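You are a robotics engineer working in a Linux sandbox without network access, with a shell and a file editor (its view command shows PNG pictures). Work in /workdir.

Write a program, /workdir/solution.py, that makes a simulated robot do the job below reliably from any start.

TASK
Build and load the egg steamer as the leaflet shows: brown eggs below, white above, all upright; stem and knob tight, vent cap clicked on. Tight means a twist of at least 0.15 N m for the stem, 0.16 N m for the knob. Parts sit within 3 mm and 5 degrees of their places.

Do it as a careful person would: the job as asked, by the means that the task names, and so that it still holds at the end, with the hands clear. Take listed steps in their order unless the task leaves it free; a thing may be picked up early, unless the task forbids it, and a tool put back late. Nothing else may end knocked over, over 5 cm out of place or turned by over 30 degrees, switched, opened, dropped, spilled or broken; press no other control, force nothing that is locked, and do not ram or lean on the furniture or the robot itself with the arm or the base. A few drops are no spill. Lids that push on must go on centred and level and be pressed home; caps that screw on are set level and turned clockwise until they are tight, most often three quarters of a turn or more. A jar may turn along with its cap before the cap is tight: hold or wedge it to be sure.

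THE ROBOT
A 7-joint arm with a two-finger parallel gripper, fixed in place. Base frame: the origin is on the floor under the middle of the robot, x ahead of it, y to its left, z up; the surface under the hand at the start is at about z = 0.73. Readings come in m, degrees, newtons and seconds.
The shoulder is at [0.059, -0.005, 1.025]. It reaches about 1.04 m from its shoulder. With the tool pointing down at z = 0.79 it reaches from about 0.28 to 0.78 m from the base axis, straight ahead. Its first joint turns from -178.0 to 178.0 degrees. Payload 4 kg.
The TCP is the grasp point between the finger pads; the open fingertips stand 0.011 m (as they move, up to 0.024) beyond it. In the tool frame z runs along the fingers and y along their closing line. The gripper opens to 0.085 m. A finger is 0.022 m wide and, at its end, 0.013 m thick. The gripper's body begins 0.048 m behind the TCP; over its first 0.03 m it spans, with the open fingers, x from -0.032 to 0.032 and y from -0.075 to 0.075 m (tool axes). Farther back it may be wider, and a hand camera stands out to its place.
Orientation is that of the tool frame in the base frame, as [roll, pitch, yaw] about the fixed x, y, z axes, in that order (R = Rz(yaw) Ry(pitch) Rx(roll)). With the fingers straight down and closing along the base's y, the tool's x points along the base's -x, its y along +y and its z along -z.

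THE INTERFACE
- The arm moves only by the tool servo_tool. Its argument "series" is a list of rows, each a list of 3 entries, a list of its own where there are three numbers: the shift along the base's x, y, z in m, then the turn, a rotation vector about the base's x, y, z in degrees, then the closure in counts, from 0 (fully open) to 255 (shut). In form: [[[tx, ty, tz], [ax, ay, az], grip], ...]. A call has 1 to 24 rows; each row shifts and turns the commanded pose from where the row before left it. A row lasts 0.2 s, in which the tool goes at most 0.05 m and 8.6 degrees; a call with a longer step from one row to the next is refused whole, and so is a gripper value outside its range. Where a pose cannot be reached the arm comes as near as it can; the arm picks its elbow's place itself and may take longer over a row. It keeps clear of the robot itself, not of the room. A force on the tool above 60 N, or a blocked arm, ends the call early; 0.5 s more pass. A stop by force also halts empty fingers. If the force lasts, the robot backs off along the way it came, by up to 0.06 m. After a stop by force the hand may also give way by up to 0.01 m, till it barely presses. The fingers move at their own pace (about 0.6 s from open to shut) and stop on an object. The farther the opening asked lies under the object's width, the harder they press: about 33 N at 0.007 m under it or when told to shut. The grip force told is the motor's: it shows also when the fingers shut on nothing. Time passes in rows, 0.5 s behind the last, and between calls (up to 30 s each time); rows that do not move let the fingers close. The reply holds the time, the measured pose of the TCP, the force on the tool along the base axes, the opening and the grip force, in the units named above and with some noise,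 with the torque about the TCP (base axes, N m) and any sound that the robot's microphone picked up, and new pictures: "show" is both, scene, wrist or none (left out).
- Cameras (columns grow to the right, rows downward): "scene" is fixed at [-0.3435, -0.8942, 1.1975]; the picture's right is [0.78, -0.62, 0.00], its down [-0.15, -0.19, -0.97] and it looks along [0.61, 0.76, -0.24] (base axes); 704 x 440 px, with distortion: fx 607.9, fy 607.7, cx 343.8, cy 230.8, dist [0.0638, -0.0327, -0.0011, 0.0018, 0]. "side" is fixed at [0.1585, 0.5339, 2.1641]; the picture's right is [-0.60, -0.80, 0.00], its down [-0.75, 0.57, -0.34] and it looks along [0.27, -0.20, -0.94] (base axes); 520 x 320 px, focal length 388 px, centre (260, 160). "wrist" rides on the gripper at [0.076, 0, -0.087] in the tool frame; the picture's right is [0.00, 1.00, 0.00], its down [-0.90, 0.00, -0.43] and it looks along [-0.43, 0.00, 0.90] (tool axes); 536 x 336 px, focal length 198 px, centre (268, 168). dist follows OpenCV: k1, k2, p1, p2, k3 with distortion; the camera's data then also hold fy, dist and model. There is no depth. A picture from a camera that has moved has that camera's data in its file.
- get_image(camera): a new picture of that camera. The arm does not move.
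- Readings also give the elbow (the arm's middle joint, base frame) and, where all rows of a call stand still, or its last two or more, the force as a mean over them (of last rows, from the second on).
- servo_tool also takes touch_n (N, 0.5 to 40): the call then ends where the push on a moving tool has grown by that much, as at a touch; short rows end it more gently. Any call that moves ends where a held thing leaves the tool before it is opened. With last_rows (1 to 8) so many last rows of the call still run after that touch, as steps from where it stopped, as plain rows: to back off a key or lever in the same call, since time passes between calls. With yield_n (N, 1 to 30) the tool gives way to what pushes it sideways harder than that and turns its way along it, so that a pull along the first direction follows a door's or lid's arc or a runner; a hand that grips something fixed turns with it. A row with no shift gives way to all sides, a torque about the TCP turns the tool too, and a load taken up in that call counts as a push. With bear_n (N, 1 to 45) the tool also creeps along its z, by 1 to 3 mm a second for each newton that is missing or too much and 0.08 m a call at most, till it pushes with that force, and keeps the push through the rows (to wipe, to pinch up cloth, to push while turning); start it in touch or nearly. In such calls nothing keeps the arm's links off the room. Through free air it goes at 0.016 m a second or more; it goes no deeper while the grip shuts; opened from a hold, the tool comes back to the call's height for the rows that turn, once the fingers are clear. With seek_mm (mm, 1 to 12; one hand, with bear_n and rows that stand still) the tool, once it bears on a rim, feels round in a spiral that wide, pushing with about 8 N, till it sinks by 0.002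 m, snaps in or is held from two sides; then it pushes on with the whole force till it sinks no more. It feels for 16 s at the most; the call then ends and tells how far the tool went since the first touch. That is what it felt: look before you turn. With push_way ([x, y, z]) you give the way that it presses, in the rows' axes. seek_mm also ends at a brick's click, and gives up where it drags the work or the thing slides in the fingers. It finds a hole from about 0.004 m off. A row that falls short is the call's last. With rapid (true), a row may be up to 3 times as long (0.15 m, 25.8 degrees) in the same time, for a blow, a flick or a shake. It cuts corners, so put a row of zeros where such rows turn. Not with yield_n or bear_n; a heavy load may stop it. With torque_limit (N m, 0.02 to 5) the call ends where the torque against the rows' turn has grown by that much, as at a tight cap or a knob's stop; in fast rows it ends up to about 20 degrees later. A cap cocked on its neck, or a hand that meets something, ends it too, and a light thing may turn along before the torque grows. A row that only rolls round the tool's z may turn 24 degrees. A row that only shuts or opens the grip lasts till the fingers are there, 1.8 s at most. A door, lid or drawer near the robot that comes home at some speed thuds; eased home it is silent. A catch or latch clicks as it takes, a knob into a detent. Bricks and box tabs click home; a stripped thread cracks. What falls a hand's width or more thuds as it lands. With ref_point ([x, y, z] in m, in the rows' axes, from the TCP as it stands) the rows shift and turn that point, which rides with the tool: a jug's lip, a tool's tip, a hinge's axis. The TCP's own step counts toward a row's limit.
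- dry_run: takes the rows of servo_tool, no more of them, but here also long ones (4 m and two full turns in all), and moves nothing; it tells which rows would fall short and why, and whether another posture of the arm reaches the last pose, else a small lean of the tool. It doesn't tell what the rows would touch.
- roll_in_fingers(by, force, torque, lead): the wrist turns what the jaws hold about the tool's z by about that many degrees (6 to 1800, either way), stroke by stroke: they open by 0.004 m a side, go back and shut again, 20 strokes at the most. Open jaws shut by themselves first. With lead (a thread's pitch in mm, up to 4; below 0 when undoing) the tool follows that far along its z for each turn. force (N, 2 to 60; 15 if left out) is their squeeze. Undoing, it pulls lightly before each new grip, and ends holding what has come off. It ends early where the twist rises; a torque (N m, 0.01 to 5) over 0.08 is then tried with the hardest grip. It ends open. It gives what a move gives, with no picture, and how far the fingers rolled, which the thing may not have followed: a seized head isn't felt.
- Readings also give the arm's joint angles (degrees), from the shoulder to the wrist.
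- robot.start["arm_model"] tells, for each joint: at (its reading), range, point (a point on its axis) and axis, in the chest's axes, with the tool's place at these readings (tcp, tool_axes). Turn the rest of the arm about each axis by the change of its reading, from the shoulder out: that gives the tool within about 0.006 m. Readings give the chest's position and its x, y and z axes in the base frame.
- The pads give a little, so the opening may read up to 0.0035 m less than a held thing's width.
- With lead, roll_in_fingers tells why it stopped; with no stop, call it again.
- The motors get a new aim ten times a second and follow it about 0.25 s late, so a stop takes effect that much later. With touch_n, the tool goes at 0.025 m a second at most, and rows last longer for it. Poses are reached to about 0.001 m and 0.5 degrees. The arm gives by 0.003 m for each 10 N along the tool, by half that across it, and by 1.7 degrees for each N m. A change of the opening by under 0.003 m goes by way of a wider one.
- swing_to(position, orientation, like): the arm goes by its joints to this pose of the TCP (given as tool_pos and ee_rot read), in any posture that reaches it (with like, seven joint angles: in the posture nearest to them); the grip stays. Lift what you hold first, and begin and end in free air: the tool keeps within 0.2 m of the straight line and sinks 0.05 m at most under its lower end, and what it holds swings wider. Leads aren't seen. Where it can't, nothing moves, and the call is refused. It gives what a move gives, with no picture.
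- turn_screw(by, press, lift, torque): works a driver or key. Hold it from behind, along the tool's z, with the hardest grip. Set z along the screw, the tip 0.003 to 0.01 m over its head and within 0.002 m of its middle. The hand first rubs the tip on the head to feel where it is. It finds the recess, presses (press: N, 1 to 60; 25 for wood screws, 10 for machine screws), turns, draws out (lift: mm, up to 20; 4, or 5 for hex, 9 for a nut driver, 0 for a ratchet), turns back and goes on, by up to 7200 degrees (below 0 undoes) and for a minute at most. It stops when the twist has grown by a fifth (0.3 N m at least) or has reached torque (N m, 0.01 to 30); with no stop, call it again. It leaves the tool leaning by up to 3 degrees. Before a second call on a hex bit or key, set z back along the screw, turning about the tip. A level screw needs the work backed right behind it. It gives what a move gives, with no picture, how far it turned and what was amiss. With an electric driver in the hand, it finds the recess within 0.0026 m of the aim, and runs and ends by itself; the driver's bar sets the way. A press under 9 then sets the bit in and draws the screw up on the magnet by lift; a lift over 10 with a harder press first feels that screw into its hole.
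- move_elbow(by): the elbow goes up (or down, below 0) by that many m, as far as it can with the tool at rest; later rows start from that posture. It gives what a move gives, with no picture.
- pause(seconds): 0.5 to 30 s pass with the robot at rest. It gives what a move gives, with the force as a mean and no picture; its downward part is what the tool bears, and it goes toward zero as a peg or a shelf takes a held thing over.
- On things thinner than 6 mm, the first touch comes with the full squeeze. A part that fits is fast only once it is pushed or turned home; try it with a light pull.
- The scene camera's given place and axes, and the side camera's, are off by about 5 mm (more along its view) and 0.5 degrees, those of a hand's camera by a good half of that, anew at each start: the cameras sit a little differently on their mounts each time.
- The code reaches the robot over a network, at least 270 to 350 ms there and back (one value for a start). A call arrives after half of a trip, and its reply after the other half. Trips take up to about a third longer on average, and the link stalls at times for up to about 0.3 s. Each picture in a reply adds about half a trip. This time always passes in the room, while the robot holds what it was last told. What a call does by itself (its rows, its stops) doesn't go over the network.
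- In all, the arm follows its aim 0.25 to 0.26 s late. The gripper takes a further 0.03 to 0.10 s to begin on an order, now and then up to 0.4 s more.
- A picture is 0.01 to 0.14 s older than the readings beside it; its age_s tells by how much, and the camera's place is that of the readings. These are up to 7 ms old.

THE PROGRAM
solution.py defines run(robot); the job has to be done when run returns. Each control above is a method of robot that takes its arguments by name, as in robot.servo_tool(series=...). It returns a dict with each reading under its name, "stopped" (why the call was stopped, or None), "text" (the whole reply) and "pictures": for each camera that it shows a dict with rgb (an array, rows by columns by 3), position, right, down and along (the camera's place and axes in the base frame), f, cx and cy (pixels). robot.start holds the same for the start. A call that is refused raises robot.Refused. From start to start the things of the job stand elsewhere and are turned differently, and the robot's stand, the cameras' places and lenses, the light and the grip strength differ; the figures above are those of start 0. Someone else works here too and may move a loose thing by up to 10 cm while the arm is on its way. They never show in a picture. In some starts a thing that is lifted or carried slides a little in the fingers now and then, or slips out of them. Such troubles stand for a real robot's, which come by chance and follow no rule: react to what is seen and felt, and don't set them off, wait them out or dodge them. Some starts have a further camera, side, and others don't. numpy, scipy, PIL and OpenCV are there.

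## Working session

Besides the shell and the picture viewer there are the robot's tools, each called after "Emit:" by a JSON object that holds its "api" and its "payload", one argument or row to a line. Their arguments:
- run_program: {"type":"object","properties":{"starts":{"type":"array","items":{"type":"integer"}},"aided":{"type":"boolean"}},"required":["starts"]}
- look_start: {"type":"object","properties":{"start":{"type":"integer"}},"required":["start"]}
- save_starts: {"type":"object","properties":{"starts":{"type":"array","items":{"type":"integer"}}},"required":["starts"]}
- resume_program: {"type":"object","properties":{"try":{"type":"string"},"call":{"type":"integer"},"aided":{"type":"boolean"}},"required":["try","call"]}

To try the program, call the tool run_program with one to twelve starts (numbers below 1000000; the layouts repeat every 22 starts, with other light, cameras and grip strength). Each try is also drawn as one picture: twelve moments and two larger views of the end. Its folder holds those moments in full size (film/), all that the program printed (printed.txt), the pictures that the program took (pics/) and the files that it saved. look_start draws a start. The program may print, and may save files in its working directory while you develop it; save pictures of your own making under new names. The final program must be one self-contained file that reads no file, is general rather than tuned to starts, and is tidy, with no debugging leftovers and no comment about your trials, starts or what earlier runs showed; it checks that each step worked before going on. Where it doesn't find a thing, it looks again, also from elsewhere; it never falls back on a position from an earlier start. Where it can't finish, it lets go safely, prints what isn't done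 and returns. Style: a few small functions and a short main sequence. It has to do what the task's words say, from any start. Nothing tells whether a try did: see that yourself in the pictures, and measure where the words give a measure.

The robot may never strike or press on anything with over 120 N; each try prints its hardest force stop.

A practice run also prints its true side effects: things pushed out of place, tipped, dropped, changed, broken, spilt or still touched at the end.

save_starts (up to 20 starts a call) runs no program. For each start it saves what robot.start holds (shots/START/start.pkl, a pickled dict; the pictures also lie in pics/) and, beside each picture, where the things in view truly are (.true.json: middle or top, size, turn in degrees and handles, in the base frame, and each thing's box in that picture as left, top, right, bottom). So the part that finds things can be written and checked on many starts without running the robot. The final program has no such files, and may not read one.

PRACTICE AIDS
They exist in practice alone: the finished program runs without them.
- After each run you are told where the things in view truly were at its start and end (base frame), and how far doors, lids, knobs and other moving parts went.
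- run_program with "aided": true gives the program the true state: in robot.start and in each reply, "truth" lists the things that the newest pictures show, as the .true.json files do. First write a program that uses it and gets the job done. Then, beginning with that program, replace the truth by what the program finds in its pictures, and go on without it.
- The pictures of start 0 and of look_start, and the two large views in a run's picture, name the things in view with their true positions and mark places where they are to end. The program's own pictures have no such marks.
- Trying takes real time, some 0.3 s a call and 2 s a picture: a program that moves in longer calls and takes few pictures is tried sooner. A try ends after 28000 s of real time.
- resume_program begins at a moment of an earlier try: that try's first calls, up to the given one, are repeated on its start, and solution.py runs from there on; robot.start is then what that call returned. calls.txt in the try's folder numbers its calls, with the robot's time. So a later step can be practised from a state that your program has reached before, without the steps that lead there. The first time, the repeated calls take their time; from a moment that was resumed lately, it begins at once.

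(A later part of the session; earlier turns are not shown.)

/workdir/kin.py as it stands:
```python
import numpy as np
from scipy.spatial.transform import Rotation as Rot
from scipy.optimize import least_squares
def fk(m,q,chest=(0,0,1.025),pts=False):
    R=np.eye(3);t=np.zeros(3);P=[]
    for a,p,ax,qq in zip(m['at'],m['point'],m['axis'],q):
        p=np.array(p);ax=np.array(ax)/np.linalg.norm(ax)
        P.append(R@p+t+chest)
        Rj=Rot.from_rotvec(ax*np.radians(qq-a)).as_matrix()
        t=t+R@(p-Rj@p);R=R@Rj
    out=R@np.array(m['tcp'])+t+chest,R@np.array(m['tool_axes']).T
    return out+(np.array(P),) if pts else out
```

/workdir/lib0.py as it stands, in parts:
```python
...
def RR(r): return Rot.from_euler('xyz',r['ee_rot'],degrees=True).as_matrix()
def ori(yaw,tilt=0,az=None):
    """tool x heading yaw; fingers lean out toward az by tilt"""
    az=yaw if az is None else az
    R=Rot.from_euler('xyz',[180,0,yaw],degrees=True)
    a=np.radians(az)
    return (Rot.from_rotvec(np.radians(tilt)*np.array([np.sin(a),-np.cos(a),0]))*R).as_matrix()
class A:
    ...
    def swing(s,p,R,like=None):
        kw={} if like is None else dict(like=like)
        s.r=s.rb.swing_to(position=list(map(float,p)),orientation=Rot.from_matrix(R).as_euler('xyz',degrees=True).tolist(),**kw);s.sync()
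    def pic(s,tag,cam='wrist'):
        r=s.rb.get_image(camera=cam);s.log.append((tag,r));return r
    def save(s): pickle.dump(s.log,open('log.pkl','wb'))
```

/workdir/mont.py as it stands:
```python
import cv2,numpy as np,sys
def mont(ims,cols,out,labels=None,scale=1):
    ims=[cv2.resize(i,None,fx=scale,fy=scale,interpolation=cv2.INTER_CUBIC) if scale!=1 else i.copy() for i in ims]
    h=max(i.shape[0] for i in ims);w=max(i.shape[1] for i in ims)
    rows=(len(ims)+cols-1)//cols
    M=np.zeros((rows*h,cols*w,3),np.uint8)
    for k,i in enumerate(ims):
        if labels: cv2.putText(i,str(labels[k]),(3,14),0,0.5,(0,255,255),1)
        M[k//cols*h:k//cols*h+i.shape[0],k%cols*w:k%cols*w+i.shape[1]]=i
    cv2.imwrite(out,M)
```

```bash
cd /workdir; ls runs/003_start18 runs/003_start18/pics | head -40; head -c 5000 runs/003_start18/printed.txt; cat runs/003_start18/calls.txt | head -20; python3 -c "
from mont import *
import glob
F=sorted(glob.glob('runs/003_start18/pics/*wrist.png'));print(F)
I=[cv2.imread(f) for f in F]
mont(I[2:6],2,'v/a.png',scale=1.7)
mont(I[7:],3,'v/b.png',scale=1.2)
"
```

```text
runs/003_start18:
calls.txt
film
film.png
log.pkl
pics
printed.txt
solution.py

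runs/003_start18/pics:
000_scene.json
000_scene.png
000_side.json
000_side.png
000_wrist.json
000_wrist.png
003_wrist.json
003_wrist.png
007_wrist.json
007_wrist.png
009_wrist.json
009_wrist.png
011_wrist.json
011_wrist.png
014_wrist.json
014_wrist.png
016_wrist.json
016_wrist.png
020_wrist.json
020_wrist.png
023_wrist.json
023_wrist.png
025_wrist.json
025_wrist.png
029_wrist.json
029_wrist.png
032_wrist.json
032_wrist.png
035_wrist.json
035_wrist.png
dict_keys(['stopped', 'text', 't', 'tool_pos', 'ee_rot', 'contact_force', 'moment', 'width', 'finger_force', 'joint angles', 'elbow', 'chest position', 'chest axes', 'truth', 'pictures', 'arm_model'])
swing t 8.6 p [0.4998, 0.07, 1.0501] rot [-180.0, 0.1, 0.2] F [0.0, 0.3, 0.5] M [0.01, 0.0, -0.05] w 0.0853 0.1 q [14.3, 19.0, 7.9, 82.7, -2.7, 78.6, -6.1] 
dict_keys(['stopped', 'text', 'taken', 'truth', 'pictures']) taken [{'name': 'steamer pan', 'centre': [0.488, 0.13, 0.757], 'size': [0.244, 0.196, 0.054], 'yaw': -90.0, 'tilt': 0, 'foot_top_z': [0.73, 0.784]}, {'name': 'egg rack', 'centre': [0.711, 0.463, 0.741], 'size': [0.168, 0.168, 0.022], 'yaw': -90.0, 'tilt': 0, 'foot_top_z': [0.73, 0.752]}, {'name': 'egg rack', 'centre': [0.663, 0.265, 0.741], 'size': [0.168, 0.168, 0.022], 'yaw': -90.0, 'tilt': 0, 'foot_top_z': [0.73, 0.752]}, {'name': 'large egg', 'centre': [0.586, 0.56, 0.758], 'size': [0.043, 0.043, 0.056], 'yaw': -96.0, 'tilt': 0, 'foot_top_z': [0.73, 0.786]}, {'name': 'large egg', 'centre': [0.483, 0.577, 0.758], 'size': [0.043, 0.043, 0.056], 'yaw': -20.0, 'tilt': 0, 'foot_top_z': [0.73, 0.786]}, {'name': 'large egg', 'centre': [0.362, 0.478, 0.758], 'size': [0.043, 0.043, 0.056], 'yaw': -172.0, 'tilt': 0, 'foot_top_z': [0.73, 0.786]}, {'name': 'large egg', 'centre': [0.365, 0.296, 0.758], 'size': [0.043, 0.043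, 0.056], 'yaw': 15.0, 'tilt': 0, 'foot_top_z': [0.73, 0.786]}, {'name': 'large egg', 'centre': [0.398, 0.58, 0.758], 'size': [0.043, 0.043, 0.056], 'yaw': 105.0, 'tilt': 0, 'foot_top_z': [0.73, 0.786]}, {'name': 'large egg', 'centre': [0.498, 0.435, 0.765], 'size': [0.043, 0.043, 0.056], 'yaw': -88.0, 'tilt': 0, 'foot_top_z': [0.737, 0.793]}, {'name': 'large egg', 'centre': [0.5, 0.372, 0.765], 'size': [0.043, 0.043, 0.056], 'yaw': -88.0, 'tilt': 0, 'foot_top_z': [0.737, 0.793]}, {'name': 'large egg', 'centre': [0.503, 0.309, 0.765], 'size': [0.043, 0.043, 0.056], 'yaw': -88.0, 'tilt': 0, 'foot_top_z': [0.737, 0.793]}, {'name': 'steamer dome', 'centre': [0.608, -0.118, 0.81], 'size': [0.184, 0.181, 0.16], 'yaw': -89.0, 'tilt': 0, 'foot_top_z': [0.73, 0.89]}, {'name': 'stem', 'centre': [0.361, 0.102, 0.769], 'size': [0.022, 0.022, 0.078], 'yaw': 94.0, 'tilt': 0, 'foot_top_z': [0.73, 0.808]}, {'name': 'knob', 'centre': [0.562, -0.249, 0.74], 'size': [0.028, 0.028, 0.021], 'yaw': -10.0, 'tilt': 0, 'foot_top_z': [0.73, 0.751]}, {'name': 'vent cap', 'centre': [0.472, -0.142, 0.737], 'size': [0.03, 0.03, 0.015], 'yaw': -37.0, 'tilt': 0, 'foot_top_z': [0.73, 0.745]}]
leaf[0.7161 0.07   0.8801] t 15.5 p [0.7153, 0.0693, 0.8798] rot [-179.6, -80.2, -0.5] F [-0.4, 0.2, -0.2] M [-0.01, 0.0, 0.0] w 0.0853 0.0 q [38.0, 65.0, 37.1, 122.9, -11.7, -73.2, -33.5] 
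      ['mean force: [0.75, -0.05, -0.2]', "joints allow a turn about the tool's z of: [290.0, -300.0]"]
leaf[0.7584 0.     0.8122] t 17.8 p [0.7586, 0.0003, 0.8141] rot [-179.0, -69.9, -0.9] F [-0.3, 0.2, -0.2] M [-0.03, 0.02, -0.04] w 0.0853 0.3 q [25.8, 67.4, 37.7, 112.9, 4.5, -63.5, -37.6] 
      ['mean force: [0.37, 0.54, 1.01]', "joints allow a turn about the tool's z of: [300.0, -300.0]"]
leaf[0.7784 0.14   0.8622] t 20.3 p [0.7798, 0.1417, 0.86] rot [179.3, -70.1, 0.6] F [-0.3, 0.2, -0.7] M [0.01, -0.04, -0.04] w 0.0853 0.1 q [43.9, 62.5, 39.8, 106.0, -9.3, -42.9, -33.3] 
      ['mean force: [0.2, 0.15, -0.24]', "joints allow a turn about the tool's z of: [300.0, -330.0]"]
leaf[0.8084 0.14   0.9322] t 22.4 p [0.8089, 0.1383, 0.9338] rot [179.8, -69.8, 0.2] F [-0.8, -0.5, 0.0] M [0.0, -0.02, 0.01] w 0.0853 0.0 q [41.4, 53.7, 39.9, 101.1, -3.2, -32.5, -31.4] 
      ['mean force: [0.34, -0.08, 0.06]', "joints allow a turn about the tool's z of: [330.0, -350.0]"]
leaf[0.8084 0.     0.9322] t 25.0 p [0.8074, -0.0015, 0.9339] rot [179.8, -69.8, 0.2] F [0.1, 0.4, -0.1] M [-0.02, -0.02, -0.01] w 0.0853 0.1 q [22.8, 50.9, 36.0, 105.6, 15.2, -44.1, -36.2] 
      ['mean force: [-0.1, -0.23, -0.14]', "joints allow a turn about the tool's z of: [330.0, -330.0]"]
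pan[0.4248 0.13   0.8594] t 30.6 p [0.4247, 0.1302, 0.8559] rot [-179.9, -24.8, -0.3] F [0.5, 0.9, 0.3] M [0.0, 0.0, -0.04] w 0.0853 0.1 q [45.9, 19.5, 21.3, 136.8, 56.7, 4.9, -83.1] 
      ['mean force: [-0.15, -0.09, -0.18]', "joints allow a turn about the tool's z of: [230.0, -280.0]"]
pan[0.471  0.13   0.8565] t 33.6 p [0.4709, 0.1304, 0.8579] rot [-179.8, -0.1, -0.1] F [-0.8, -0.1, -0.3] M [-0.02, 0.02, -0.05] w 0.0853 0.1 q [-3.6, 33.7, -30.7, 104.6, 22.4, 47.6, -38.3] 
      ['mean force: [-0.12, 0.04, 0.01]', "joints allow a turn about the tool's z of: [220.0, -250.0]"]
pan[0.4548 0.13   0.8133] t 35.7 p [0.4548, 0.1314, 0.8122] rot [179.9, 0.4, 0.3] F [-0.4, 0.4, 0.4] M [0.0, -0.01, -0.02] w 0.0853 0.1 q [-0.6, 37.0, -27.4, 109.5, 25.5, 39.9, -41.7] 
      ['mean force: [-0.17, 0.05, -0.46]', "joints allow a turn about the tool's z of: [220.0, -260.0]"]
stem[0.3322 0.102  0.8578] t 39.7 p [0.3305, 0.1016, 0.8579] rot [179.9, 0.0, -0.1] F [-1.0, 0.1, -0.1] M [0.01, 0.0, 0.02] w 0.0851 8.6 s swing_to
2 9.0 s get_image
3 12.8 s servo_tool
4 15.5 s servo_tool
5 15.8 s get_image
6 17.8 s servo_tool
7 18.1 s get_image
8 20.3 s servo_tool
9 20.7 s get_image
10 22.4 s servo_tool
11 22.8 s get_image
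12 25.0 s servo_tool
13 25.3 s get_image
14 28.1 s servo_tool
15 30.6 s servo_tool
16 30.9 s get_image
17 33.6 s servo_tool
18 34.0 s get_image
19 35.7 s servo_tool
20 36.0 s get_image
['runs/003_start18/pics/000_wrist.png', 'runs/003_start18/pics/003_wrist.png', 'runs/003_start18/pics/007_wrist.png', 'runs/003_start18/pics/009_wrist.png', 'runs/003_start18/pics/011_wrist.png', 'runs/003_start18/pics/014_wrist.png', 'runs/003_start18/pics/016_wrist.png', 'runs/003_start18/pics/020_wrist.png', 'runs/003_start18/pics/023_wrist.png', 'runs/003_start18/pics/025_wrist.png', 'runs/003_start18/pics/029_wrist.png', 'runs/003_start18/pics/032_wrist.png', 'runs/003_start18/pics/035_wrist.png', 'runs/003_start18/pics/039_wrist.png', 'runs/003_start18/pics/044_wrist.png']
```

View /workdir/v/a.png

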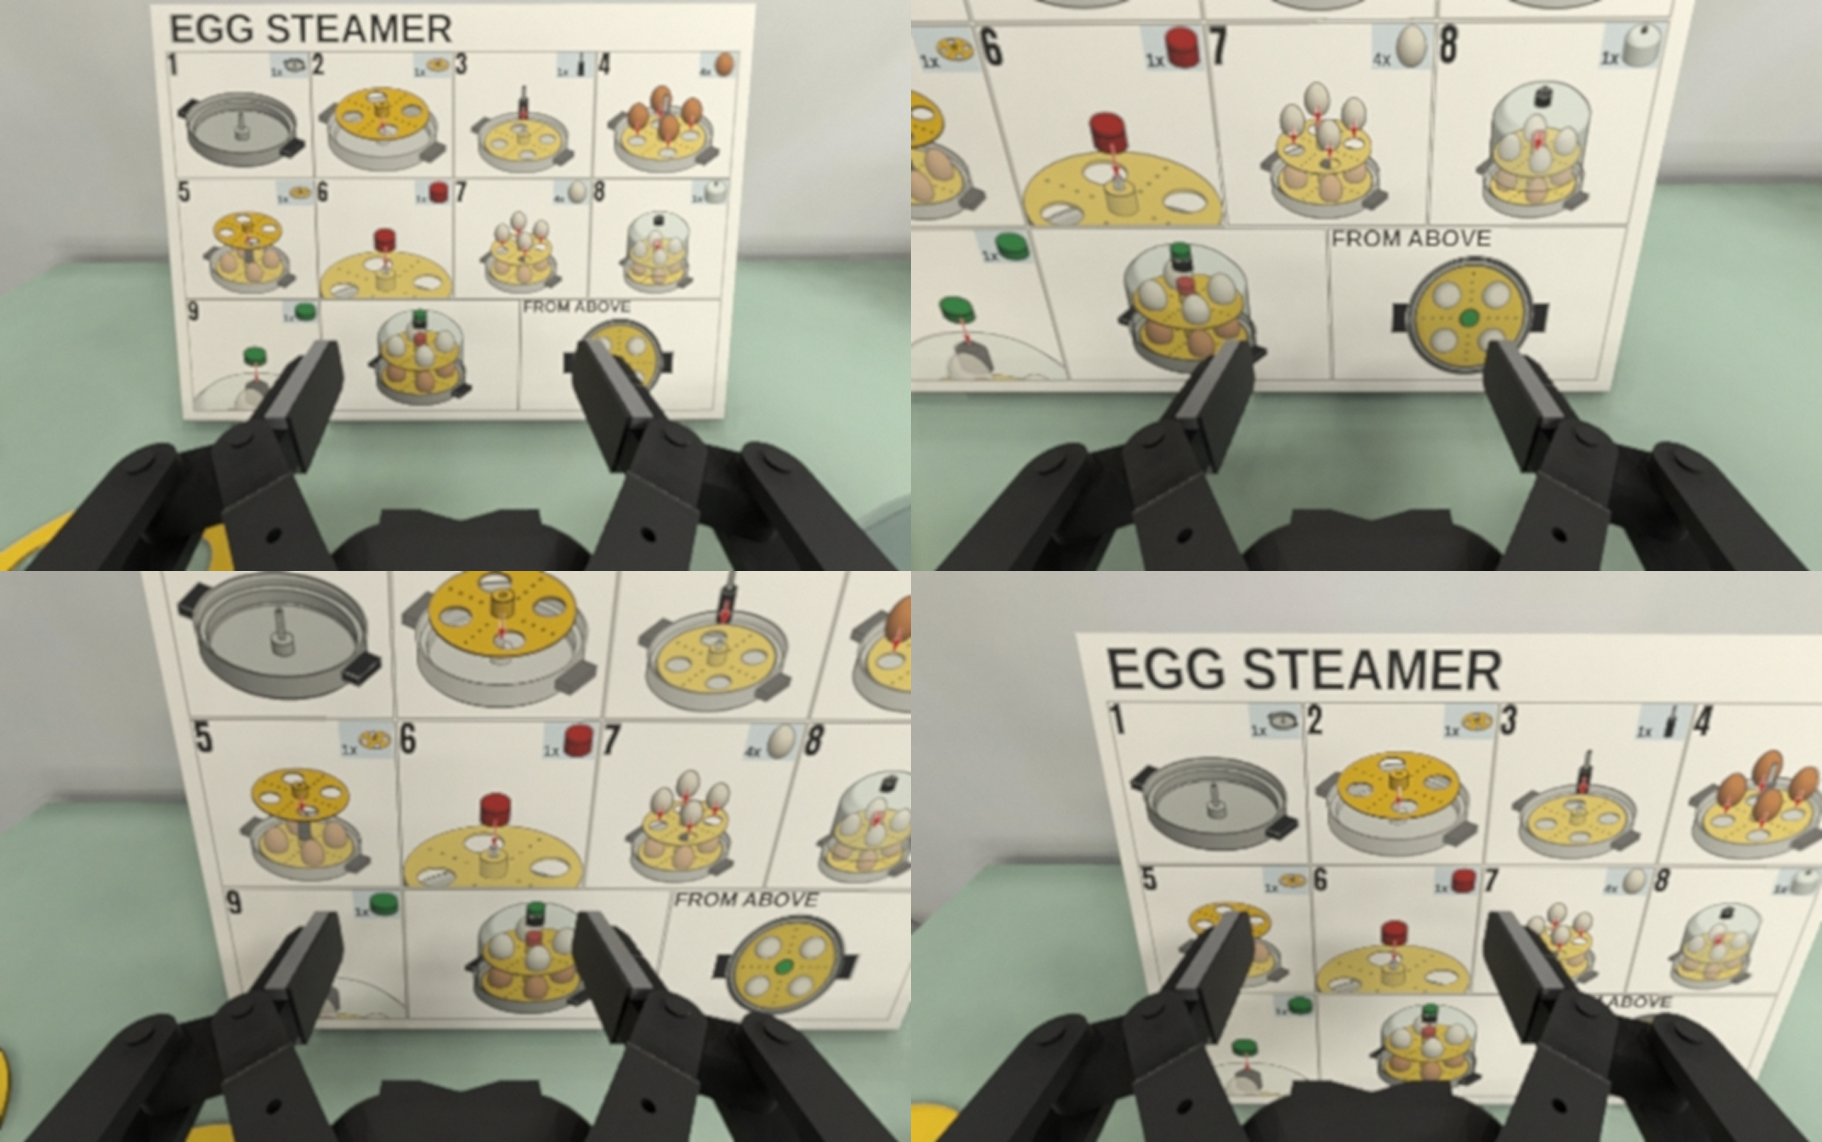

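View /workdir/v/b.png

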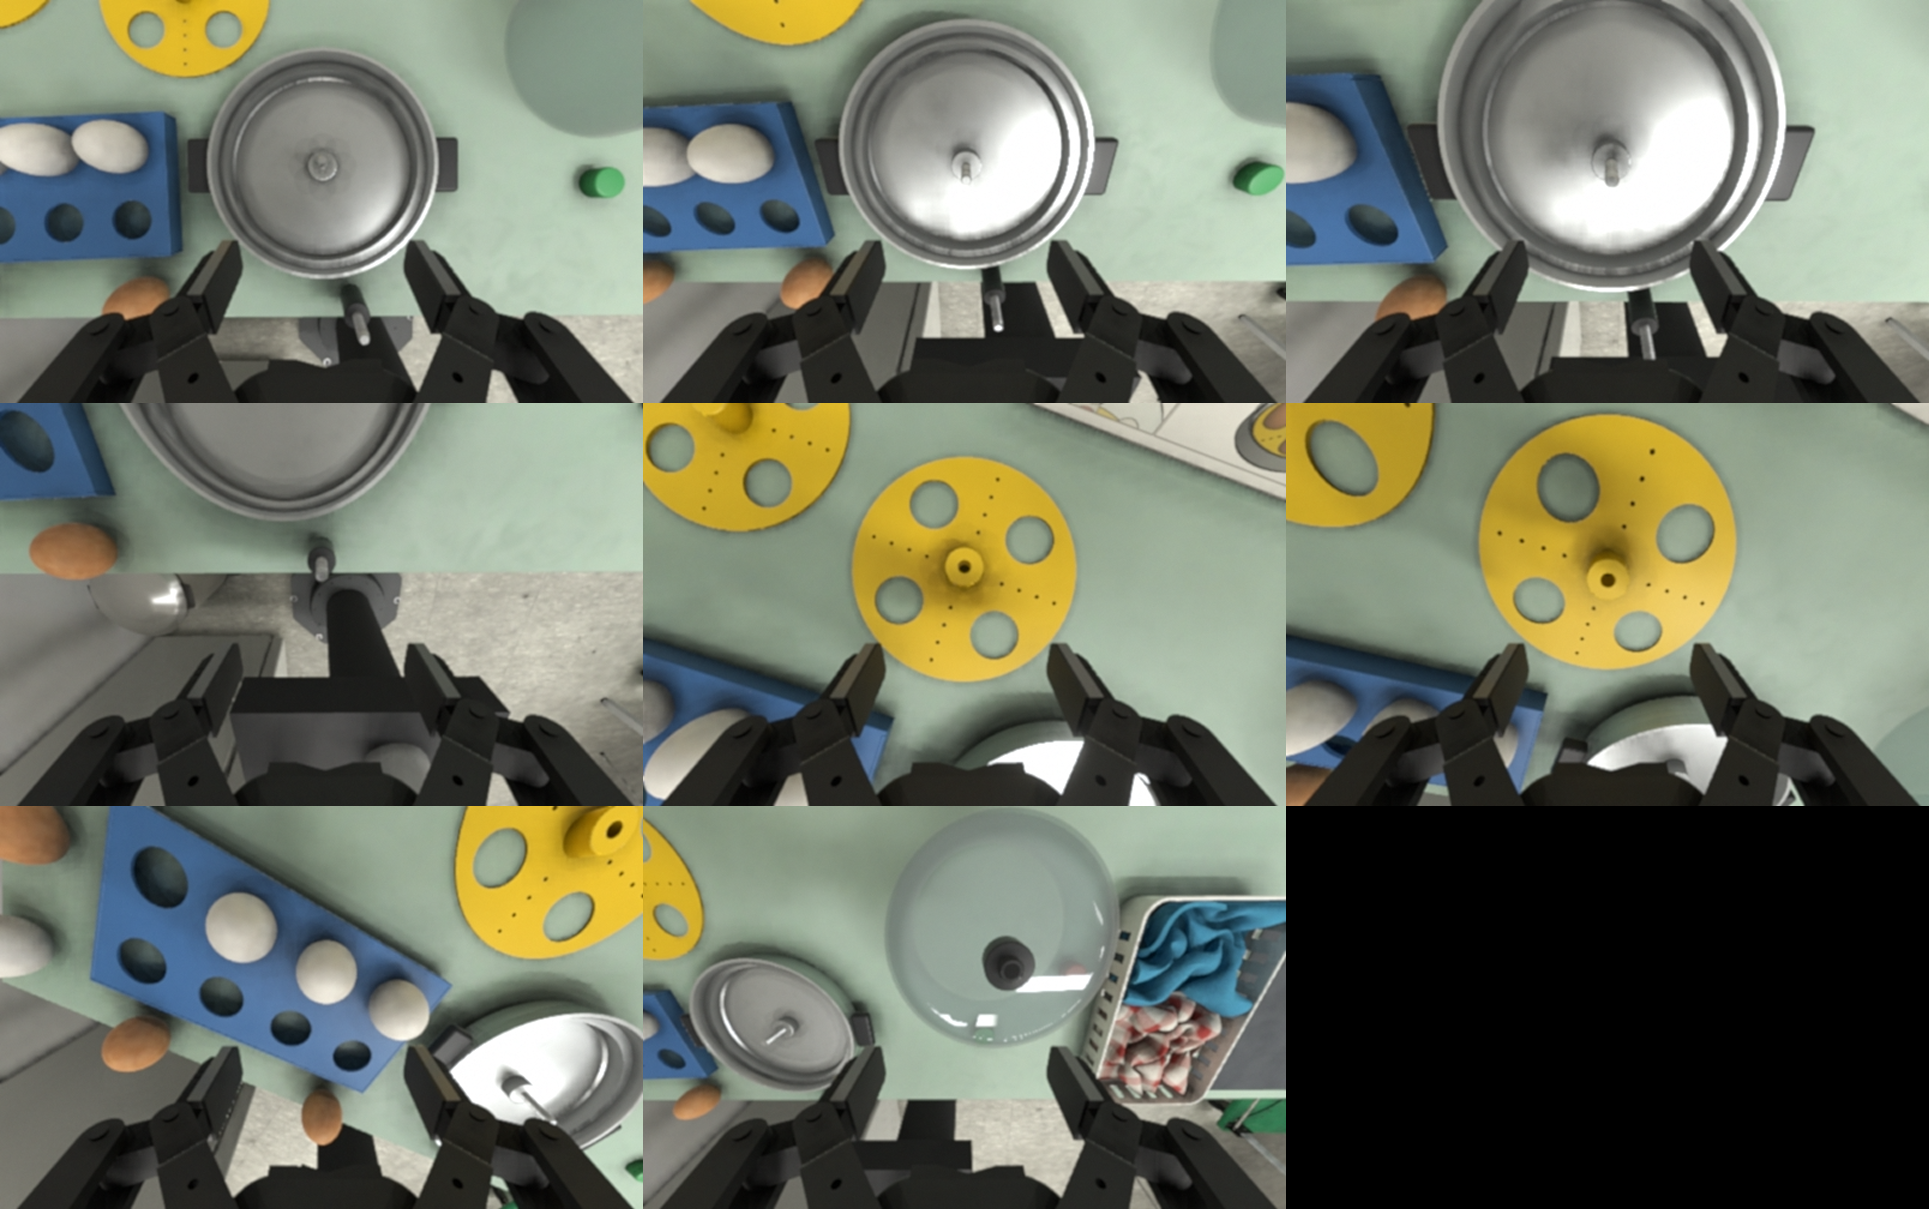

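```bash
cd /workdir
cat lib0.py > solution.py; cat >> solution.py <<'E'
def cmd(a,p,R,still=0,step=0.04,**kw):
    p=np.array(p,float)
    d=p-a.p;w=Rot.from_matrix(R@a.R.T).as_rotvec(degrees=True)
    n=max(1,int(np.ceil(max(np.linalg.norm(d)/step,np.linalg.norm(w)/8))))
    rows=[[(d/n).tolist(),(w/n).tolist(),a.g]]*n+[[[0,0,0],[0,0,0],a.g]]*still
    for i in range(0,len(rows),24): a.r=a.rb.servo_tool(series=rows[i:i+24],**kw)
    a.p=p;a.R=R;err(a,'cmd')
def err(a,tag):
    print(tag,a.r['t'],np.round(1000*(a.r['tool_pos']-a.p),1),np.round(Rot.from_matrix(RR(a.r)@a.R.T).as_rotvec(degrees=True),1),a.r['joint angles'],a.r['stopped'] or '')
def look(a,tag,T,yaw,tilt,dist,az=None):
    R=ori(yaw,tilt,az);ax=R@np.array([-0.43,0,0.903]);cam=np.array(T)-ax*dist+R@np.array([0.9,0,0.43])*(-0.15*dist)
    p=cam-R@np.array([0.076,0,-0.087])
    cmd(a,p,R,still=2);r=a.pic(tag);r['pose']=a.r
def run(robot):
    a=A(robot)
    a.swing([0.5,0.1,1.0],ori(0),[8,30,0,80,0,70,8])
    for d in ([0.1,0,0],[0,0.1,0],[0,0,-0.1],[-0.1,0,0],[0.001,0,0],[0.001,0,0],[-0.001,0,0],[0,0.001,0],[0,0,0.001],[0,0,-0.0005],[0.0003,0,0],[0.0003,0,0],[0.0003,0,0]):
        print(d);cmd(a,a.p+d,a.R)
        a.r=robot.pause(seconds=0.5);err(a,'  pause')
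    a.r=robot.pause(seconds=3);err(a,'  pause')
    T=[0.663,0.265,0.74]
    for yaw,tilt,dist,az in [(20,25,0.2,20),(20,0,0.2,20),(110,0,0.2,20),(110,20,0.25,20),(-70,0,0.2,20),(-70,20,0.25,20),(20,55,0.22,20)]:
        look(a,'rack',T,yaw,tilt,dist,az)
    cmd(a,a.p+[0,0,0.1],a.R)
    T=[0.488,0.13,0.75]
    for yaw,tilt,dist in [(15,20,0.22),(15,0,0.22),(15,-25,0.22),(90,-15,0.22),(90,15,0.22),(-60,-15,0.22)]:
        look(a,'pan',T,yaw,tilt,dist)
    cmd(a,[0.45,0,0.95],ori(0))
    for tag,T in [('stem',[0.361,0.102,0.78]),('cap',[0.472,-0.142,0.74])]:
        for yaw,tilt,dist in [(0,0,0.17),(0,-20,0.17),(60,-20,0.17)] if tag=='stem' else [(90,0,0.17),(90,-25,0.17)]:
            look(a,tag,T,yaw,tilt,dist)
        cmd(a,a.p+[0,0,0.15],a.R)
    cmd(a,[0.45,-0.1,1.05],ori(0))
    for yaw,tilt,dist in [(0,50,0.2),(-40,40,0.2),(0,20,0.17)]:
        look(a,'dome',[0.608,-0.118,0.88],yaw,tilt,dist)
    cmd(a,[0.45,0.2,1.05],ori(0))
    for yaw,tilt,dist in [(60,30,0.4),(60,60,0.2),(30,50,0.17)]:
        look(a,'egg',[0.483,0.577,0.758],yaw,tilt,dist)
    a.save()
E
```

```text
(no output)
```

Emit:
{"api": "run_program", "payload": {
  "starts": [18],
  "aided": true
}}

```text
start 18: the program ran to its end; ended at 132 s after 83 calls; force stops 1, the hardest at 75 N; side effects: es egg1 on the floor; es egg3 on the floor; es holder is still touched; picture: runs/004_start18/film.png
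truly, at the start (base frame, m): steamer pan middle [0.488, 0.13, 0.757], turned -90.0 degrees; egg rack middle [0.711, 0.463, 0.741], turned -90.0 degrees; egg rack middle [0.663, 0.265, 0.741], turned -90.0 degrees; large egg middle [0.586, 0.56, 0.758], turned -96.0 degrees; large egg middle [0.483, 0.577, 0.758], turned -20.0 degrees; large egg middle [0.362, 0.478, 0.758], turned -172.0 degrees; large egg middle [0.365, 0.296, 0.758], turned 15.0 degrees; large egg middle [0.398, 0.58, 0.758], turned 105.0 degrees; large egg middle [0.498, 0.435, 0.765], turned -88.0 degrees; large egg middle [0.5, 0.372, 0.765], turned -88.0 degrees; large egg middle [0.503, 0.309, 0.765], turned -88.0 degrees; steamer dome middle [0.608, -0.118, 0.81], turned -89.0 degrees; stem middle [0.361, 0.102, 0.769], turned 94.0 degrees; knob middle [0.562, -0.249, 0.74], turned -10.0 degrees; vent cap middle [0.472, -0.142, 0.737], turned -37.0 degrees; leaflet middle [0.891, 0.071, 0.863], turned -90.0 degrees
truly, at the end (base frame, m): steamer pan middle [0.488, 0.13, 0.757], turned -90.0 degrees; egg rack middle [0.711, 0.463, 0.741], turned -90.0 degrees; egg rack middle [0.663, 0.265, 0.741], turned -90.0 degrees; large egg middle [0.586, 0.56, 0.758], turned -96.0 degrees; large egg middle [0.611, 0.773, 0.022], turned -41.0 degrees; large egg middle [0.362, 0.478, 0.758], turned -172.0 degrees; large egg middle [-0.101, 0.341, 0.023], turned 112.0 degrees; large egg middle [0.398, 0.58, 0.758], turned 105.0 degrees; large egg middle [0.495, 0.466, 0.765], turned -102.0 degrees; large egg middle [0.482, 0.405, 0.765], turned -102.0 degrees; large egg middle [0.469, 0.343, 0.765], turned -102.0 degrees; steamer dome middle [0.608, -0.118, 0.81], turned -89.0 degrees; stem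 middle [0.361, 0.102, 0.769], turned 94.0 degrees; knob middle [0.562, -0.249, 0.74], turned -10.0 degrees; vent cap middle [0.472, -0.142, 0.737], turned -37.0 degrees; egg holder middle [0.457, 0.442, 0.74], turned -102.0 degrees
-111.8, 97.0, 100.5, 91.6, 156.9] 
cmd 69.4 [-14.5 -12.5  10.8] [ 39.9  24.9 -31.9] [-14.1, 57.8, -52.7, 132.4, 149.4, 53.3, 175.6] 
cmd 72.0 [-13.9 -14.    5.1] [ 39.9  25.  -31.9] [-9.4, 32.0, -41.9, 130.0, 146.6, 28.2, 164.5] 
cmd 74.9 [-12.7 -13.3   8.8] [ 16.   14.5 -52.9] [29.4, 17.9, 22.2, 125.9, 153.5, -28.8, 153.1] 
cmd 77.9 [-12.7 -13.3  12.2] [ -2.6   9.6 -55.9] [28.5, 32.1, 24.0, 97.3, 162.3, -63.3, 141.4] 
cmd 80.4 [-13.9 -12.2  13.3] [-25.3   3.4 -50.6] [22.2, 57.4, 21.9, 55.6, 162.7, -103.5, 134.9] 
cmd 83.3 [ -1.9 -14.   10.3] [-16.3 -12.2 -76.3] [41.3, 46.7, 28.1, 77.0, 175.8, -82.1, 174.8] 
cmd 84.8 [-1.7 49.  15.9] [-40.6   8.9 -78.6] [40.5, 46.2, 27.8, 77.6, 175.3, -81.5, 175.5] 
cmd 90.3 [-1.4 48.4 13.6] [ 19.1  47.7 -72.4] [12.9, 49.5, 36.8, 97.8, 112.6, -92.5, 89.5] 
cmd 93.3 [-1.  48.2 13.5] [-11.8  40.5 -78.1] [14.4, 44.8, 34.3, 73.9, 152.6, -107.5, 119.8] 
cmd 95.5 [-3.6 48.6 15.3] [-11.8  40.3 -78.3] [30.2, 40.3, 32.3, 104.5, 146.1, -82.4, 118.4] 
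cmd 97.8 [-2.2 47.1 13.7] [-37.7  40.5 -69.6] [23.0, 56.4, 28.9, 84.2, 146.4, -105.4, 112.7] 
cmd 101.2 [-0.5 48.  13.5] [-54.2 -12.3 -69.6] [46.0, 59.9, 25.6, 73.7, 175.6, -105.8, 135.5] 
cmd 103.4 [ -3.3  45.7 -23.3] [-53.3 -12.7 -69.4] [52.5, 52.0, 39.6, 71.7, 175.7, -117.2, 145.3] 
cmd 105.4 [-49.7 164.   61.1] [-51.5 -11.4 -90.1] [48.4, 55.9, 51.3, 90.2, 175.7, -80.7, 175.0] 
cmd 107.9 [-50.2 166.2  61.9] [-51.6 -48.8 -76.7] [59.8, 75.1, 61.9, 80.1, 175.8, -94.2, 166.3] 
cmd 109.6 [-49.  168.4 -25.4] [-51.3 -48.7 -76.8] [62.4, 73.3, 72.0, 79.7, 175.6, -98.2, 175.4] 
cmd 111.8 [-37.1 146.  -74. ] [-47.4  35.9 -43.2] [36.6, 57.0, 44.9, 67.4, 175.5, -117.6, 142.4] 
cmd 114.4 [-37.  147.3 -75.3] [  3.1  35.7 -64. ] [56.7, 49.6, 63.0, 101.5, 157.7, -58.4, 131.0] 
cmd 117.3 [-38.4 145.6 -76. ] [ 16.6  32.9 -63.8] [39.2, 61.0, 61.5, 70.0, 145.7, -98.7, 100.9] 
cmd 120.2 [-38.9 146.3 -75.8] [-29.5  36.  -57. ] [33.9, 65.1, 50.9, 60.5, 163.1, -100.9, 136.7] 
cmd 122.9 [  23.3  -39.5 -140.4] [-42.   25.1 -47.6] [32.4, 62.4, 20.2, 48.0, 175.3, -117.5, 113.9] 
cmd 125.9 [  23.2  -39.7 -136.5] [-28.2   1.7 -62.2] [80.7, 60.0, 53.5, 56.6, 162.3, -83.5, 141.1] 
cmd 128.6 [ 31.7 -34.  -33.4] [-17.1  29.8 -61. ] [88.1, 62.4, 50.8, 89.0, 144.6, -32.8, 143.1] stopped in row 7: the force on the tool passed its limit at 75 N (the readings are from after the stop); the commanded pose is now the measured one
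cmd 131.3 [ 34.6 -31.2 -27.6] [ -7.7  28.9 -62.8] [79.7, 77.2, 59.0, 45.8, 145.7, -79.8, 103.9]
```

```bash
cd /workdir; head -52 runs/004_start18/printed.txt; sed -n 28,44p runs/004_start18/calls.txt; python3 -c "
import pickle
L=pickle.load(open('runs/004_start18/log.pkl','rb'))
for t,r in L[:8]: print(r['pose']['text'].split('\n')[:1],r['pose']['text'].split('\n')[11:])"
```

```text
[0.1, 0, 0]
cmd 10.1 [ 2.5  2.3 -3.7] [0.  0.2 0.1] [18.4, 35.7, 15.2, 66.2, -9.0, 79.4, -4.4] 
  pause 11.4 [ 2.4  1.9 -3.2] [-0.   0.   0.1] [18.4, 35.4, 15.2, 66.5, -9.0, 79.1, -4.4] 
[0, 0.1, 0]
cmd 12.8 [1.8 2.7 0.5] [-0.2  0.  -0. ] [27.1, 39.4, 14.3, 58.4, -8.9, 83.2, -15.1] 
  pause 14.2 [1.9 2.2 1. ] [-0.   0.   0.1] [26.9, 39.3, 14.2, 58.6, -9.0, 83.0, -14.9] 
[0, 0, -0.1]
cmd 15.7 [0.1 1.3 0.7] [-0.  0.  0.] [27.8, 43.2, 14.7, 70.4, -10.8, 67.7, -13.0] 
  pause 17.1 [-0.2  1.4  0.9] [-0.   0.   0.1] [27.9, 43.1, 14.7, 70.5, -10.8, 67.6, -13.0] 
[-0.1, 0, 0]
cmd 18.5 [ 3.   0.8 -1. ] [ 0.1 -0.3  0. ] [33.7, 32.1, 14.5, 92.1, -9.1, 56.7, -16.5] 
  pause 19.8 [ 3.1  0.8 -1.4] [-0.   0.   0.1] [33.6, 32.3, 14.4, 91.8, -9.1, 57.0, -16.5] 
[0.001, 0, 0]
cmd 20.8 [ 2.7  0.5 -0.8] [0. 0. 0.] [33.5, 32.3, 14.5, 91.6, -9.1, 57.2, -16.4] 
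  pause 22.1 [ 2.2  0.9 -1.1] [-0.   0.   0.1] [33.6, 32.3, 14.4, 91.7, -9.1, 57.1, -16.4] 
[0.001, 0, 0]
cmd 23.1 [ 2.2  0.4 -1.1] [-0.   0.   0.1] [33.5, 32.4, 14.4, 91.6, -9.1, 57.2, -16.4] 
  pause 24.5 [ 2.1  0.5 -1.1] [-0.   0.   0.1] [33.5, 32.4, 14.4, 91.6, -9.1, 57.2, -16.4] 
[-0.001, 0, 0]
cmd 25.6 [1.8 0.  0.4] [-0.  -0.1  0.1] [33.5, 32.1, 14.5, 91.8, -9.1, 57.2, -16.4] 
  pause 26.9 [1.8 0.  0.1] [-0.   0.   0.1] [33.5, 32.1, 14.5, 91.8, -9.1, 57.2, -16.4] 
[0, 0.001, 0]
cmd 28.0 [ 0.8 -0.7 -0.1] [-0.   0.   0.1] [33.6, 32.0, 14.4, 91.9, -9.1, 57.2, -16.5] 
  pause 29.3 [ 0.8 -0.8 -0.2] [-0.   0.   0.1] [33.6, 32.0, 14.4, 91.9, -9.1, 57.2, -16.5] 
[0, 0, 0.001]
cmd 30.3 [ 1.2 -0.1  0.4] [-0.  -0.1 -0. ] [33.7, 32.0, 14.5, 91.7, -9.0, 57.4, -16.6] 
  pause 31.7 [0.2 0.  0.3] [-0.   0.   0.1] [33.7, 31.9, 14.5, 91.9, -9.0, 57.3, -16.6] 
[0, 0, -0.0005]
cmd 32.8 [ 0.7  0.7 -0.5] [-0.   0.   0.1] [33.8, 32.1, 14.4, 91.8, -9.1, 57.2, -16.7] 
  pause 34.1 [ 0.8  0.7 -0.2] [-0.   0.   0.1] [33.8, 32.0, 14.4, 91.8, -9.1, 57.2, -16.7] 
[0.0003, 0, 0]
cmd 35.1 [ 0.5  0.7 -0.3] [-0.   0.   0.1] [33.8, 32.1, 14.4, 91.8, -9.1, 57.2, -16.7] 
  pause 36.5 [ 0.5  0.7 -0.3] [-0.   0.   0.1] [33.8, 32.1, 14.4, 91.8, -9.1, 57.2, -16.7] 
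[0.0003, 0, 0]
cmd 37.5 [ 1.2  0.1 -0.3] [0. 0. 0.] [33.6, 32.1, 14.4, 91.7, -9.1, 57.3, -16.5] 
  pause 38.9 [ 1.2  0.2 -0.3] [-0.   0.   0.1] [33.6, 32.1, 14.4, 91.7, -9.1, 57.3, -16.6] 
[0.0003, 0, 0]
cmd 40.0 [ 0.9  0.2 -0.3] [-0.   0.   0.1] [33.6, 32.1, 14.4, 91.7, -9.1, 57.3, -16.6] 
  pause 41.3 [ 0.9  0.2 -0.3] [-0.   0.   0.1] [33.6, 32.1, 14.4, 91.7, -9.1, 57.3, -16.6] 
  pause 45.1 [ 0.9  0.2 -0.3] [-0.   0.   0.1] [33.6, 32.1, 14.4, 91.7, -9.1, 57.3, -16.6] 
cmd 47.3 [-0.5  0.2  0.8] [-0.2  0.1  0.1] [29.3, 39.1, 6.3, 100.8, -5.9, 15.7, 0.1] 
cmd 50.0 [ 0.6 -0.5  0.3] [ 0.  -0.1  0.2] [26.6, 55.3, 7.5, 54.8, -6.6, 70.1, 0.1] 
cmd 54.1 [-0.3 -0.1 -0.6] [ 0.2 -0.   0.2] [17.8, 58.7, -12.1, 48.9, 10.6, 73.2, 83.0] 
cmd 56.5 [ 0.  -0.4  1.4] [-0.2 -0.1  0.3] [13.6, 37.6, -17.6, 90.0, 22.3, 35.5, 68.3] 
cmd 62.8 [-12.7 -12.3  10.8] [  9.1   3.4 -56.1] [-1.9, 87.4, -111.4, 60.4, 94.6, 101.3, 175.2] 
cmd 65.2 [-12.5 -10.8  11.8] [ 26.5   9.7 -49.1] [-16.8, 86.4, -111.8, 97.0, 100.5, 91.6, 156.9] 
cmd 69.4 [-14.5 -12.5  10.8] [ 39.9  24.9 -31.9] [-14.1, 57.8, -52.7, 132.4, 149.4, 53.3, 175.6] 
cmd 72.0 [-13.9 -14.    5.1] [ 39.9  25.  -31.9] [-9.4, 32.0, -41.9, 130.0, 146.6, 28.2, 164.5] 
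cmd 74.9 [-12.7 -13.3   8.8] [ 16.   14.5 -52.9] [29.4, 17.9, 22.2, 125.9, 153.5, -28.8, 153.1] 
cmd 77.9 [-12.7 -13.3  12.2] [ -2.6   9.6 -55.9] [28.5, 32.1, 24.0, 97.3, 162.3, -63.3, 141.4] 
cmd 80.4 [-13.9 -12.2  13.3] [-25.3   3.4 -50.6] [22.2, 57.4, 21.9, 55.6, 162.7, -103.5, 134.9] 
cmd 83.3 [ -1.9 -14.   10.3] [-16.3 -12.2 -76.3] [41.3, 46.7, 28.1, 77.0, 175.8, -82.1, 174.8] 
28 45.1 s pause
29 47.3 s servo_tool
30 47.7 s get_image
31 50.0 s servo_tool
32 50.3 s get_image
33 54.1 s servo_tool
34 54.4 s get_image
35 56.5 s servo_tool
36 56.8 s get_image
37 61.8 s servo_tool
38 62.8 s servo_tool
39 63.1 s get_image
40 65.2 s servo_tool
41 65.5 s get_image
42 69.4 s servo_tool
43 69.7 s get_image
44 72.0 s servo_tool
['t: 47.3'] ['chest position: [0.0001, -0.0002, 1.025]', 'chest axes: [[1.0, 0.0, 0.0], [0.0, 1.0, 0.0], [0.0, 0.0, 1.0]]']
['t: 50.0'] ['chest position: [0.0001, -0.0002, 1.025]', 'chest axes: [[1.0, 0.0, 0.0], [0.0, 1.0, 0.0], [0.0, 0.0, 1.0]]']
['t: 54.1'] ['chest position: [0.0001, -0.0002, 1.025]', 'chest axes: [[1.0, 0.0, 0.0], [0.0, 1.0, 0.0], [0.0, 0.0, 1.0]]']
['t: 56.5'] ['chest position: [0.0001, -0.0002, 1.025]', 'chest axes: [[1.0, 0.0, 0.0], [0.0, 1.0, 0.0], [0.0, 0.0, 1.0]]']
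['t: 62.8'] ['chest position: [0.0001, -0.0002, 1.025]', 'chest axes: [[1.0, 0.0, 0.0], [0.0, 1.0, 0.0], [0.0, 0.0, 1.0]]']
['t: 65.2'] ['chest position: [0.0001, -0.0002, 1.025]', 'chest axes: [[1.0, 0.0, 0.0], [0.0, 1.0, 0.0], [0.0, 0.0, 1.0]]']
['t: 69.4'] ['chest position: [0.0001, -0.0002, 1.025]', 'chest axes: [[1.0, 0.0, 0.0], [0.0, 1.0, 0.0], [0.0, 0.0, 1.0]]']
['t: 74.9'] ['chest position: [0.0001, -0.0002, 1.025]', 'chest axes: [[1.0, 0.0, 0.0], [0.0, 1.0, 0.0], [0.0, 0.0, 1.0]]']
```

```bash
cd /workdir
cat > vis0.py <<'E'
import numpy as np, cv2, pickle
from scipy.spatial.transform import Rotation as Rot
from scipy.optimize import least_squares
np.set_printoptions(precision=4,suppress=True,linewidth=200)
class View:
    def __init__(s,p):
        s.rgb=p['rgb'].astype(np.float32);s.pos=np.array(p['position'])
        s.R=Rot.from_matrix(np.array([p['right'],p['down'],p['along']]).T).as_matrix();s.f=p['f'];s.c=np.array([p['cx'],p['cy']])
    def eye(s,m): return s.pos+s.R@m[:3]
    def project(s,P,m):
        q=((P-s.pos)@s.R-m[:3])@Rot.from_rotvec(m[3:6]).as_matrix()
        u=q[:,:2]/q[:,2:]
        if len(m)>6: u=u*(1+m[6]+m[7]*(u**2).sum(1,keepdims=True))
        return s.c+s.f*u
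def edges(v,uv,n,L,chan=None):
    t=np.arange(-L-1,L+1.01,0.5)
    P=(uv[:,None]+n[:,None]*t[None,:,None]).astype(np.float32)
    prof=cv2.remap(v.rgb,P[...,0],P[...,1],cv2.INTER_CUBIC,borderValue=(np.nan,)*3)
    d=prof[:,4:]-prof[:,:-4]
    g=np.linalg.norm(d,axis=2) if chan is None else np.maximum(-d@np.array(chan),0)
    ok=np.isfinite(g).all(1);g=np.nan_to_num(g)
    k=np.clip(g.argmax(1),1,g.shape[1]-2);i=np.arange(len(g))
    a,b,c=g[i,k-1],g[i,k],g[i,k+1]
    ok&=(b>a)&(b>=c)&(b>12)
    off=t[k+2]+0.25*(a-c)/np.minimum(a-2*b+c,-1e-6)
    return uv+n*off[:,None],ok
def ring(r,z,n=60,c=(0,0)):
    a=np.arange(n)*2*np.pi/n
    return np.c_[c[0]+r*np.cos(a),c[1]+r*np.sin(a),np.full(n,z)],np.c_[np.cos(a),np.sin(a),np.zeros(n)]
def load(f): return [(t,View(r['pictures']['wrist'])) for t,r in pickle.load(open(f,'rb'))]
E
cat > cal0.py <<'E'
from vis0 import *
from mont import mont
V=[v for t,v in load('runs/003_start18/log.pkl') if t=='rack']+[v for t,v in load('runs/004_start18/log.pkl')[:6]]
def model(x,v,side=None):
    m=x[:8];c=x[8:11];yaw=x[11];R,rh,rp,th,rb,hb=x[12:18]
    out=[]
    for j in range(6):
        if j==0: P,N=ring(R,0,90);sg=1
        elif j<5: a=yaw+np.pi/4+j*np.pi/2;P,N=ring(rh,0,30,(rp*np.cos(a),rp*np.sin(a)));sg=-1
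        else: P,N=ring(rb,hb,12);sg=-1
        P=P+c;N=N*sg
        if j<5:P[:,2]+=np.where(((v.eye(M0)-P)*N).sum(1)>0,0,th)
        out.append((P,N))
    return np.vstack([o[0] for o in out]),np.vstack([o[1] for o in out])
x=np.r_[np.zeros(8),0.663,0.265,0.73,0,0.084,0.018,0.052,0.003,0.0045,0.022,0];M0=np.zeros(8)
for it,L in enumerate([10,8,5,3,2,2,2]):
    obs=[]
    for v in V:
        P,N=model(x,v);uv=v.project(P,x[:8]);n=v.project(P+N*1e-4,x[:8])-uv
        T=np.cross([0,0,1],N);t=v.project(P+T*1e-4,x[:8])-uv;t/=np.linalg.norm(t,axis=1)[:,None];nn=np.c_[-t[:,1],t[:,0]];nn*=np.sign((nn*n).sum(1))[:,None]
        e,ok=edges(v,uv,nn,L,[.5,.3,-.8]);ok&=uv[:,1]<200+0*(abs(uv[:,0]-268))
        if it<3: ok[-12:]=False
        obs.append((e,nn,ok))
    def res(y):
        z=x.copy();z[free]=y
        return np.concatenate([(((v.project(model(z,v)[0],z[:8])-e)*n).sum(1)+z[18])[ok] for v,(e,n,ok) in zip(V,obs)])
    free=list(range(6))+[8,9,11,13,14] if it<3 else list(range(6))+[8,9,10,11,12,13,14,15,16,17]+([6,7] if it==6 else [])+([18] if it>4 else [])
    s=least_squares(res,x[free],loss='cauchy',f_scale=0.3 if it>2 else 1,x_scale='jac');x[free]=s.x
    print(it,np.median(abs(s.fun)).round(3),(x[:3]*1000).round(2),np.degrees(x[3:6]).round(2),x[6:8],(x[8:]*1000).round(2))
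    if it==5: np.save('m18.npy',x[:6])
I=[]
for v,(e,n,ok) in zip(V,obs):
    im=cv2.resize(v.rgb[:,:,::-1].astype(np.uint8),None,fx=3,fy=3,interpolation=cv2.INTER_NEAREST)
    for p in v.project(model(x,v)[0],x[:8]): cv2.circle(im,tuple((p*3+1).astype(int)),1,(255,0,0),-1)
    I.append(im[60:700,480:1120])
mont(I[:3],3,'v/a.png')
E
python3 cal0.py
```

```text
0 0.171 [-0.61 -0.59 -3.19] [-0.24  0.13  0.18] [0. 0.] [662.87 265.59 730.    -3.33  84.    18.66  54.32   3.     4.5   22.     0.  ]
1 0.175 [-0.69 -0.52 -3.16] [-0.22  0.15  0.15] [0. 0.] [662.87 265.6  730.    -2.76  84.    18.69  54.32   3.     4.5   22.     0.  ]
2 0.171 [-0.66 -0.52 -3.15] [-0.22  0.14  0.16] [0. 0.] [662.87 265.6  730.    -3.    84.    18.69  54.32   3.     4.5   22.     0.  ]
3 0.103 [-0.78 -0.31 -1.59] [-0.15  0.16  0.16] [0. 0.] [662.71 265.58 731.77  -3.05  83.49  18.24  53.7    0.8    3.61  19.97   0.  ]
4 0.09 [-0.84 -0.32 -1.5 ] [-0.15  0.17  0.16] [0. 0.] [662.7  265.59 731.77  -2.85  83.45  18.24  53.68   0.83   3.61  19.91   0.  ]
5 0.091 [-0.8  -0.31 -1.59] [-0.14  0.16  0.17] [0. 0.] [662.71 265.59 731.69  -3.2   83.55  18.19  53.71   0.93   3.54  19.99 -73.61]
6 0.094 [-0.83 -0.29 -1.68] [-0.13  0.17  0.16] [ 0.0013 -0.0003] [662.71 265.6  731.71  -2.86  83.5   18.17  53.66   0.91   3.53  20.   -86.25]
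```

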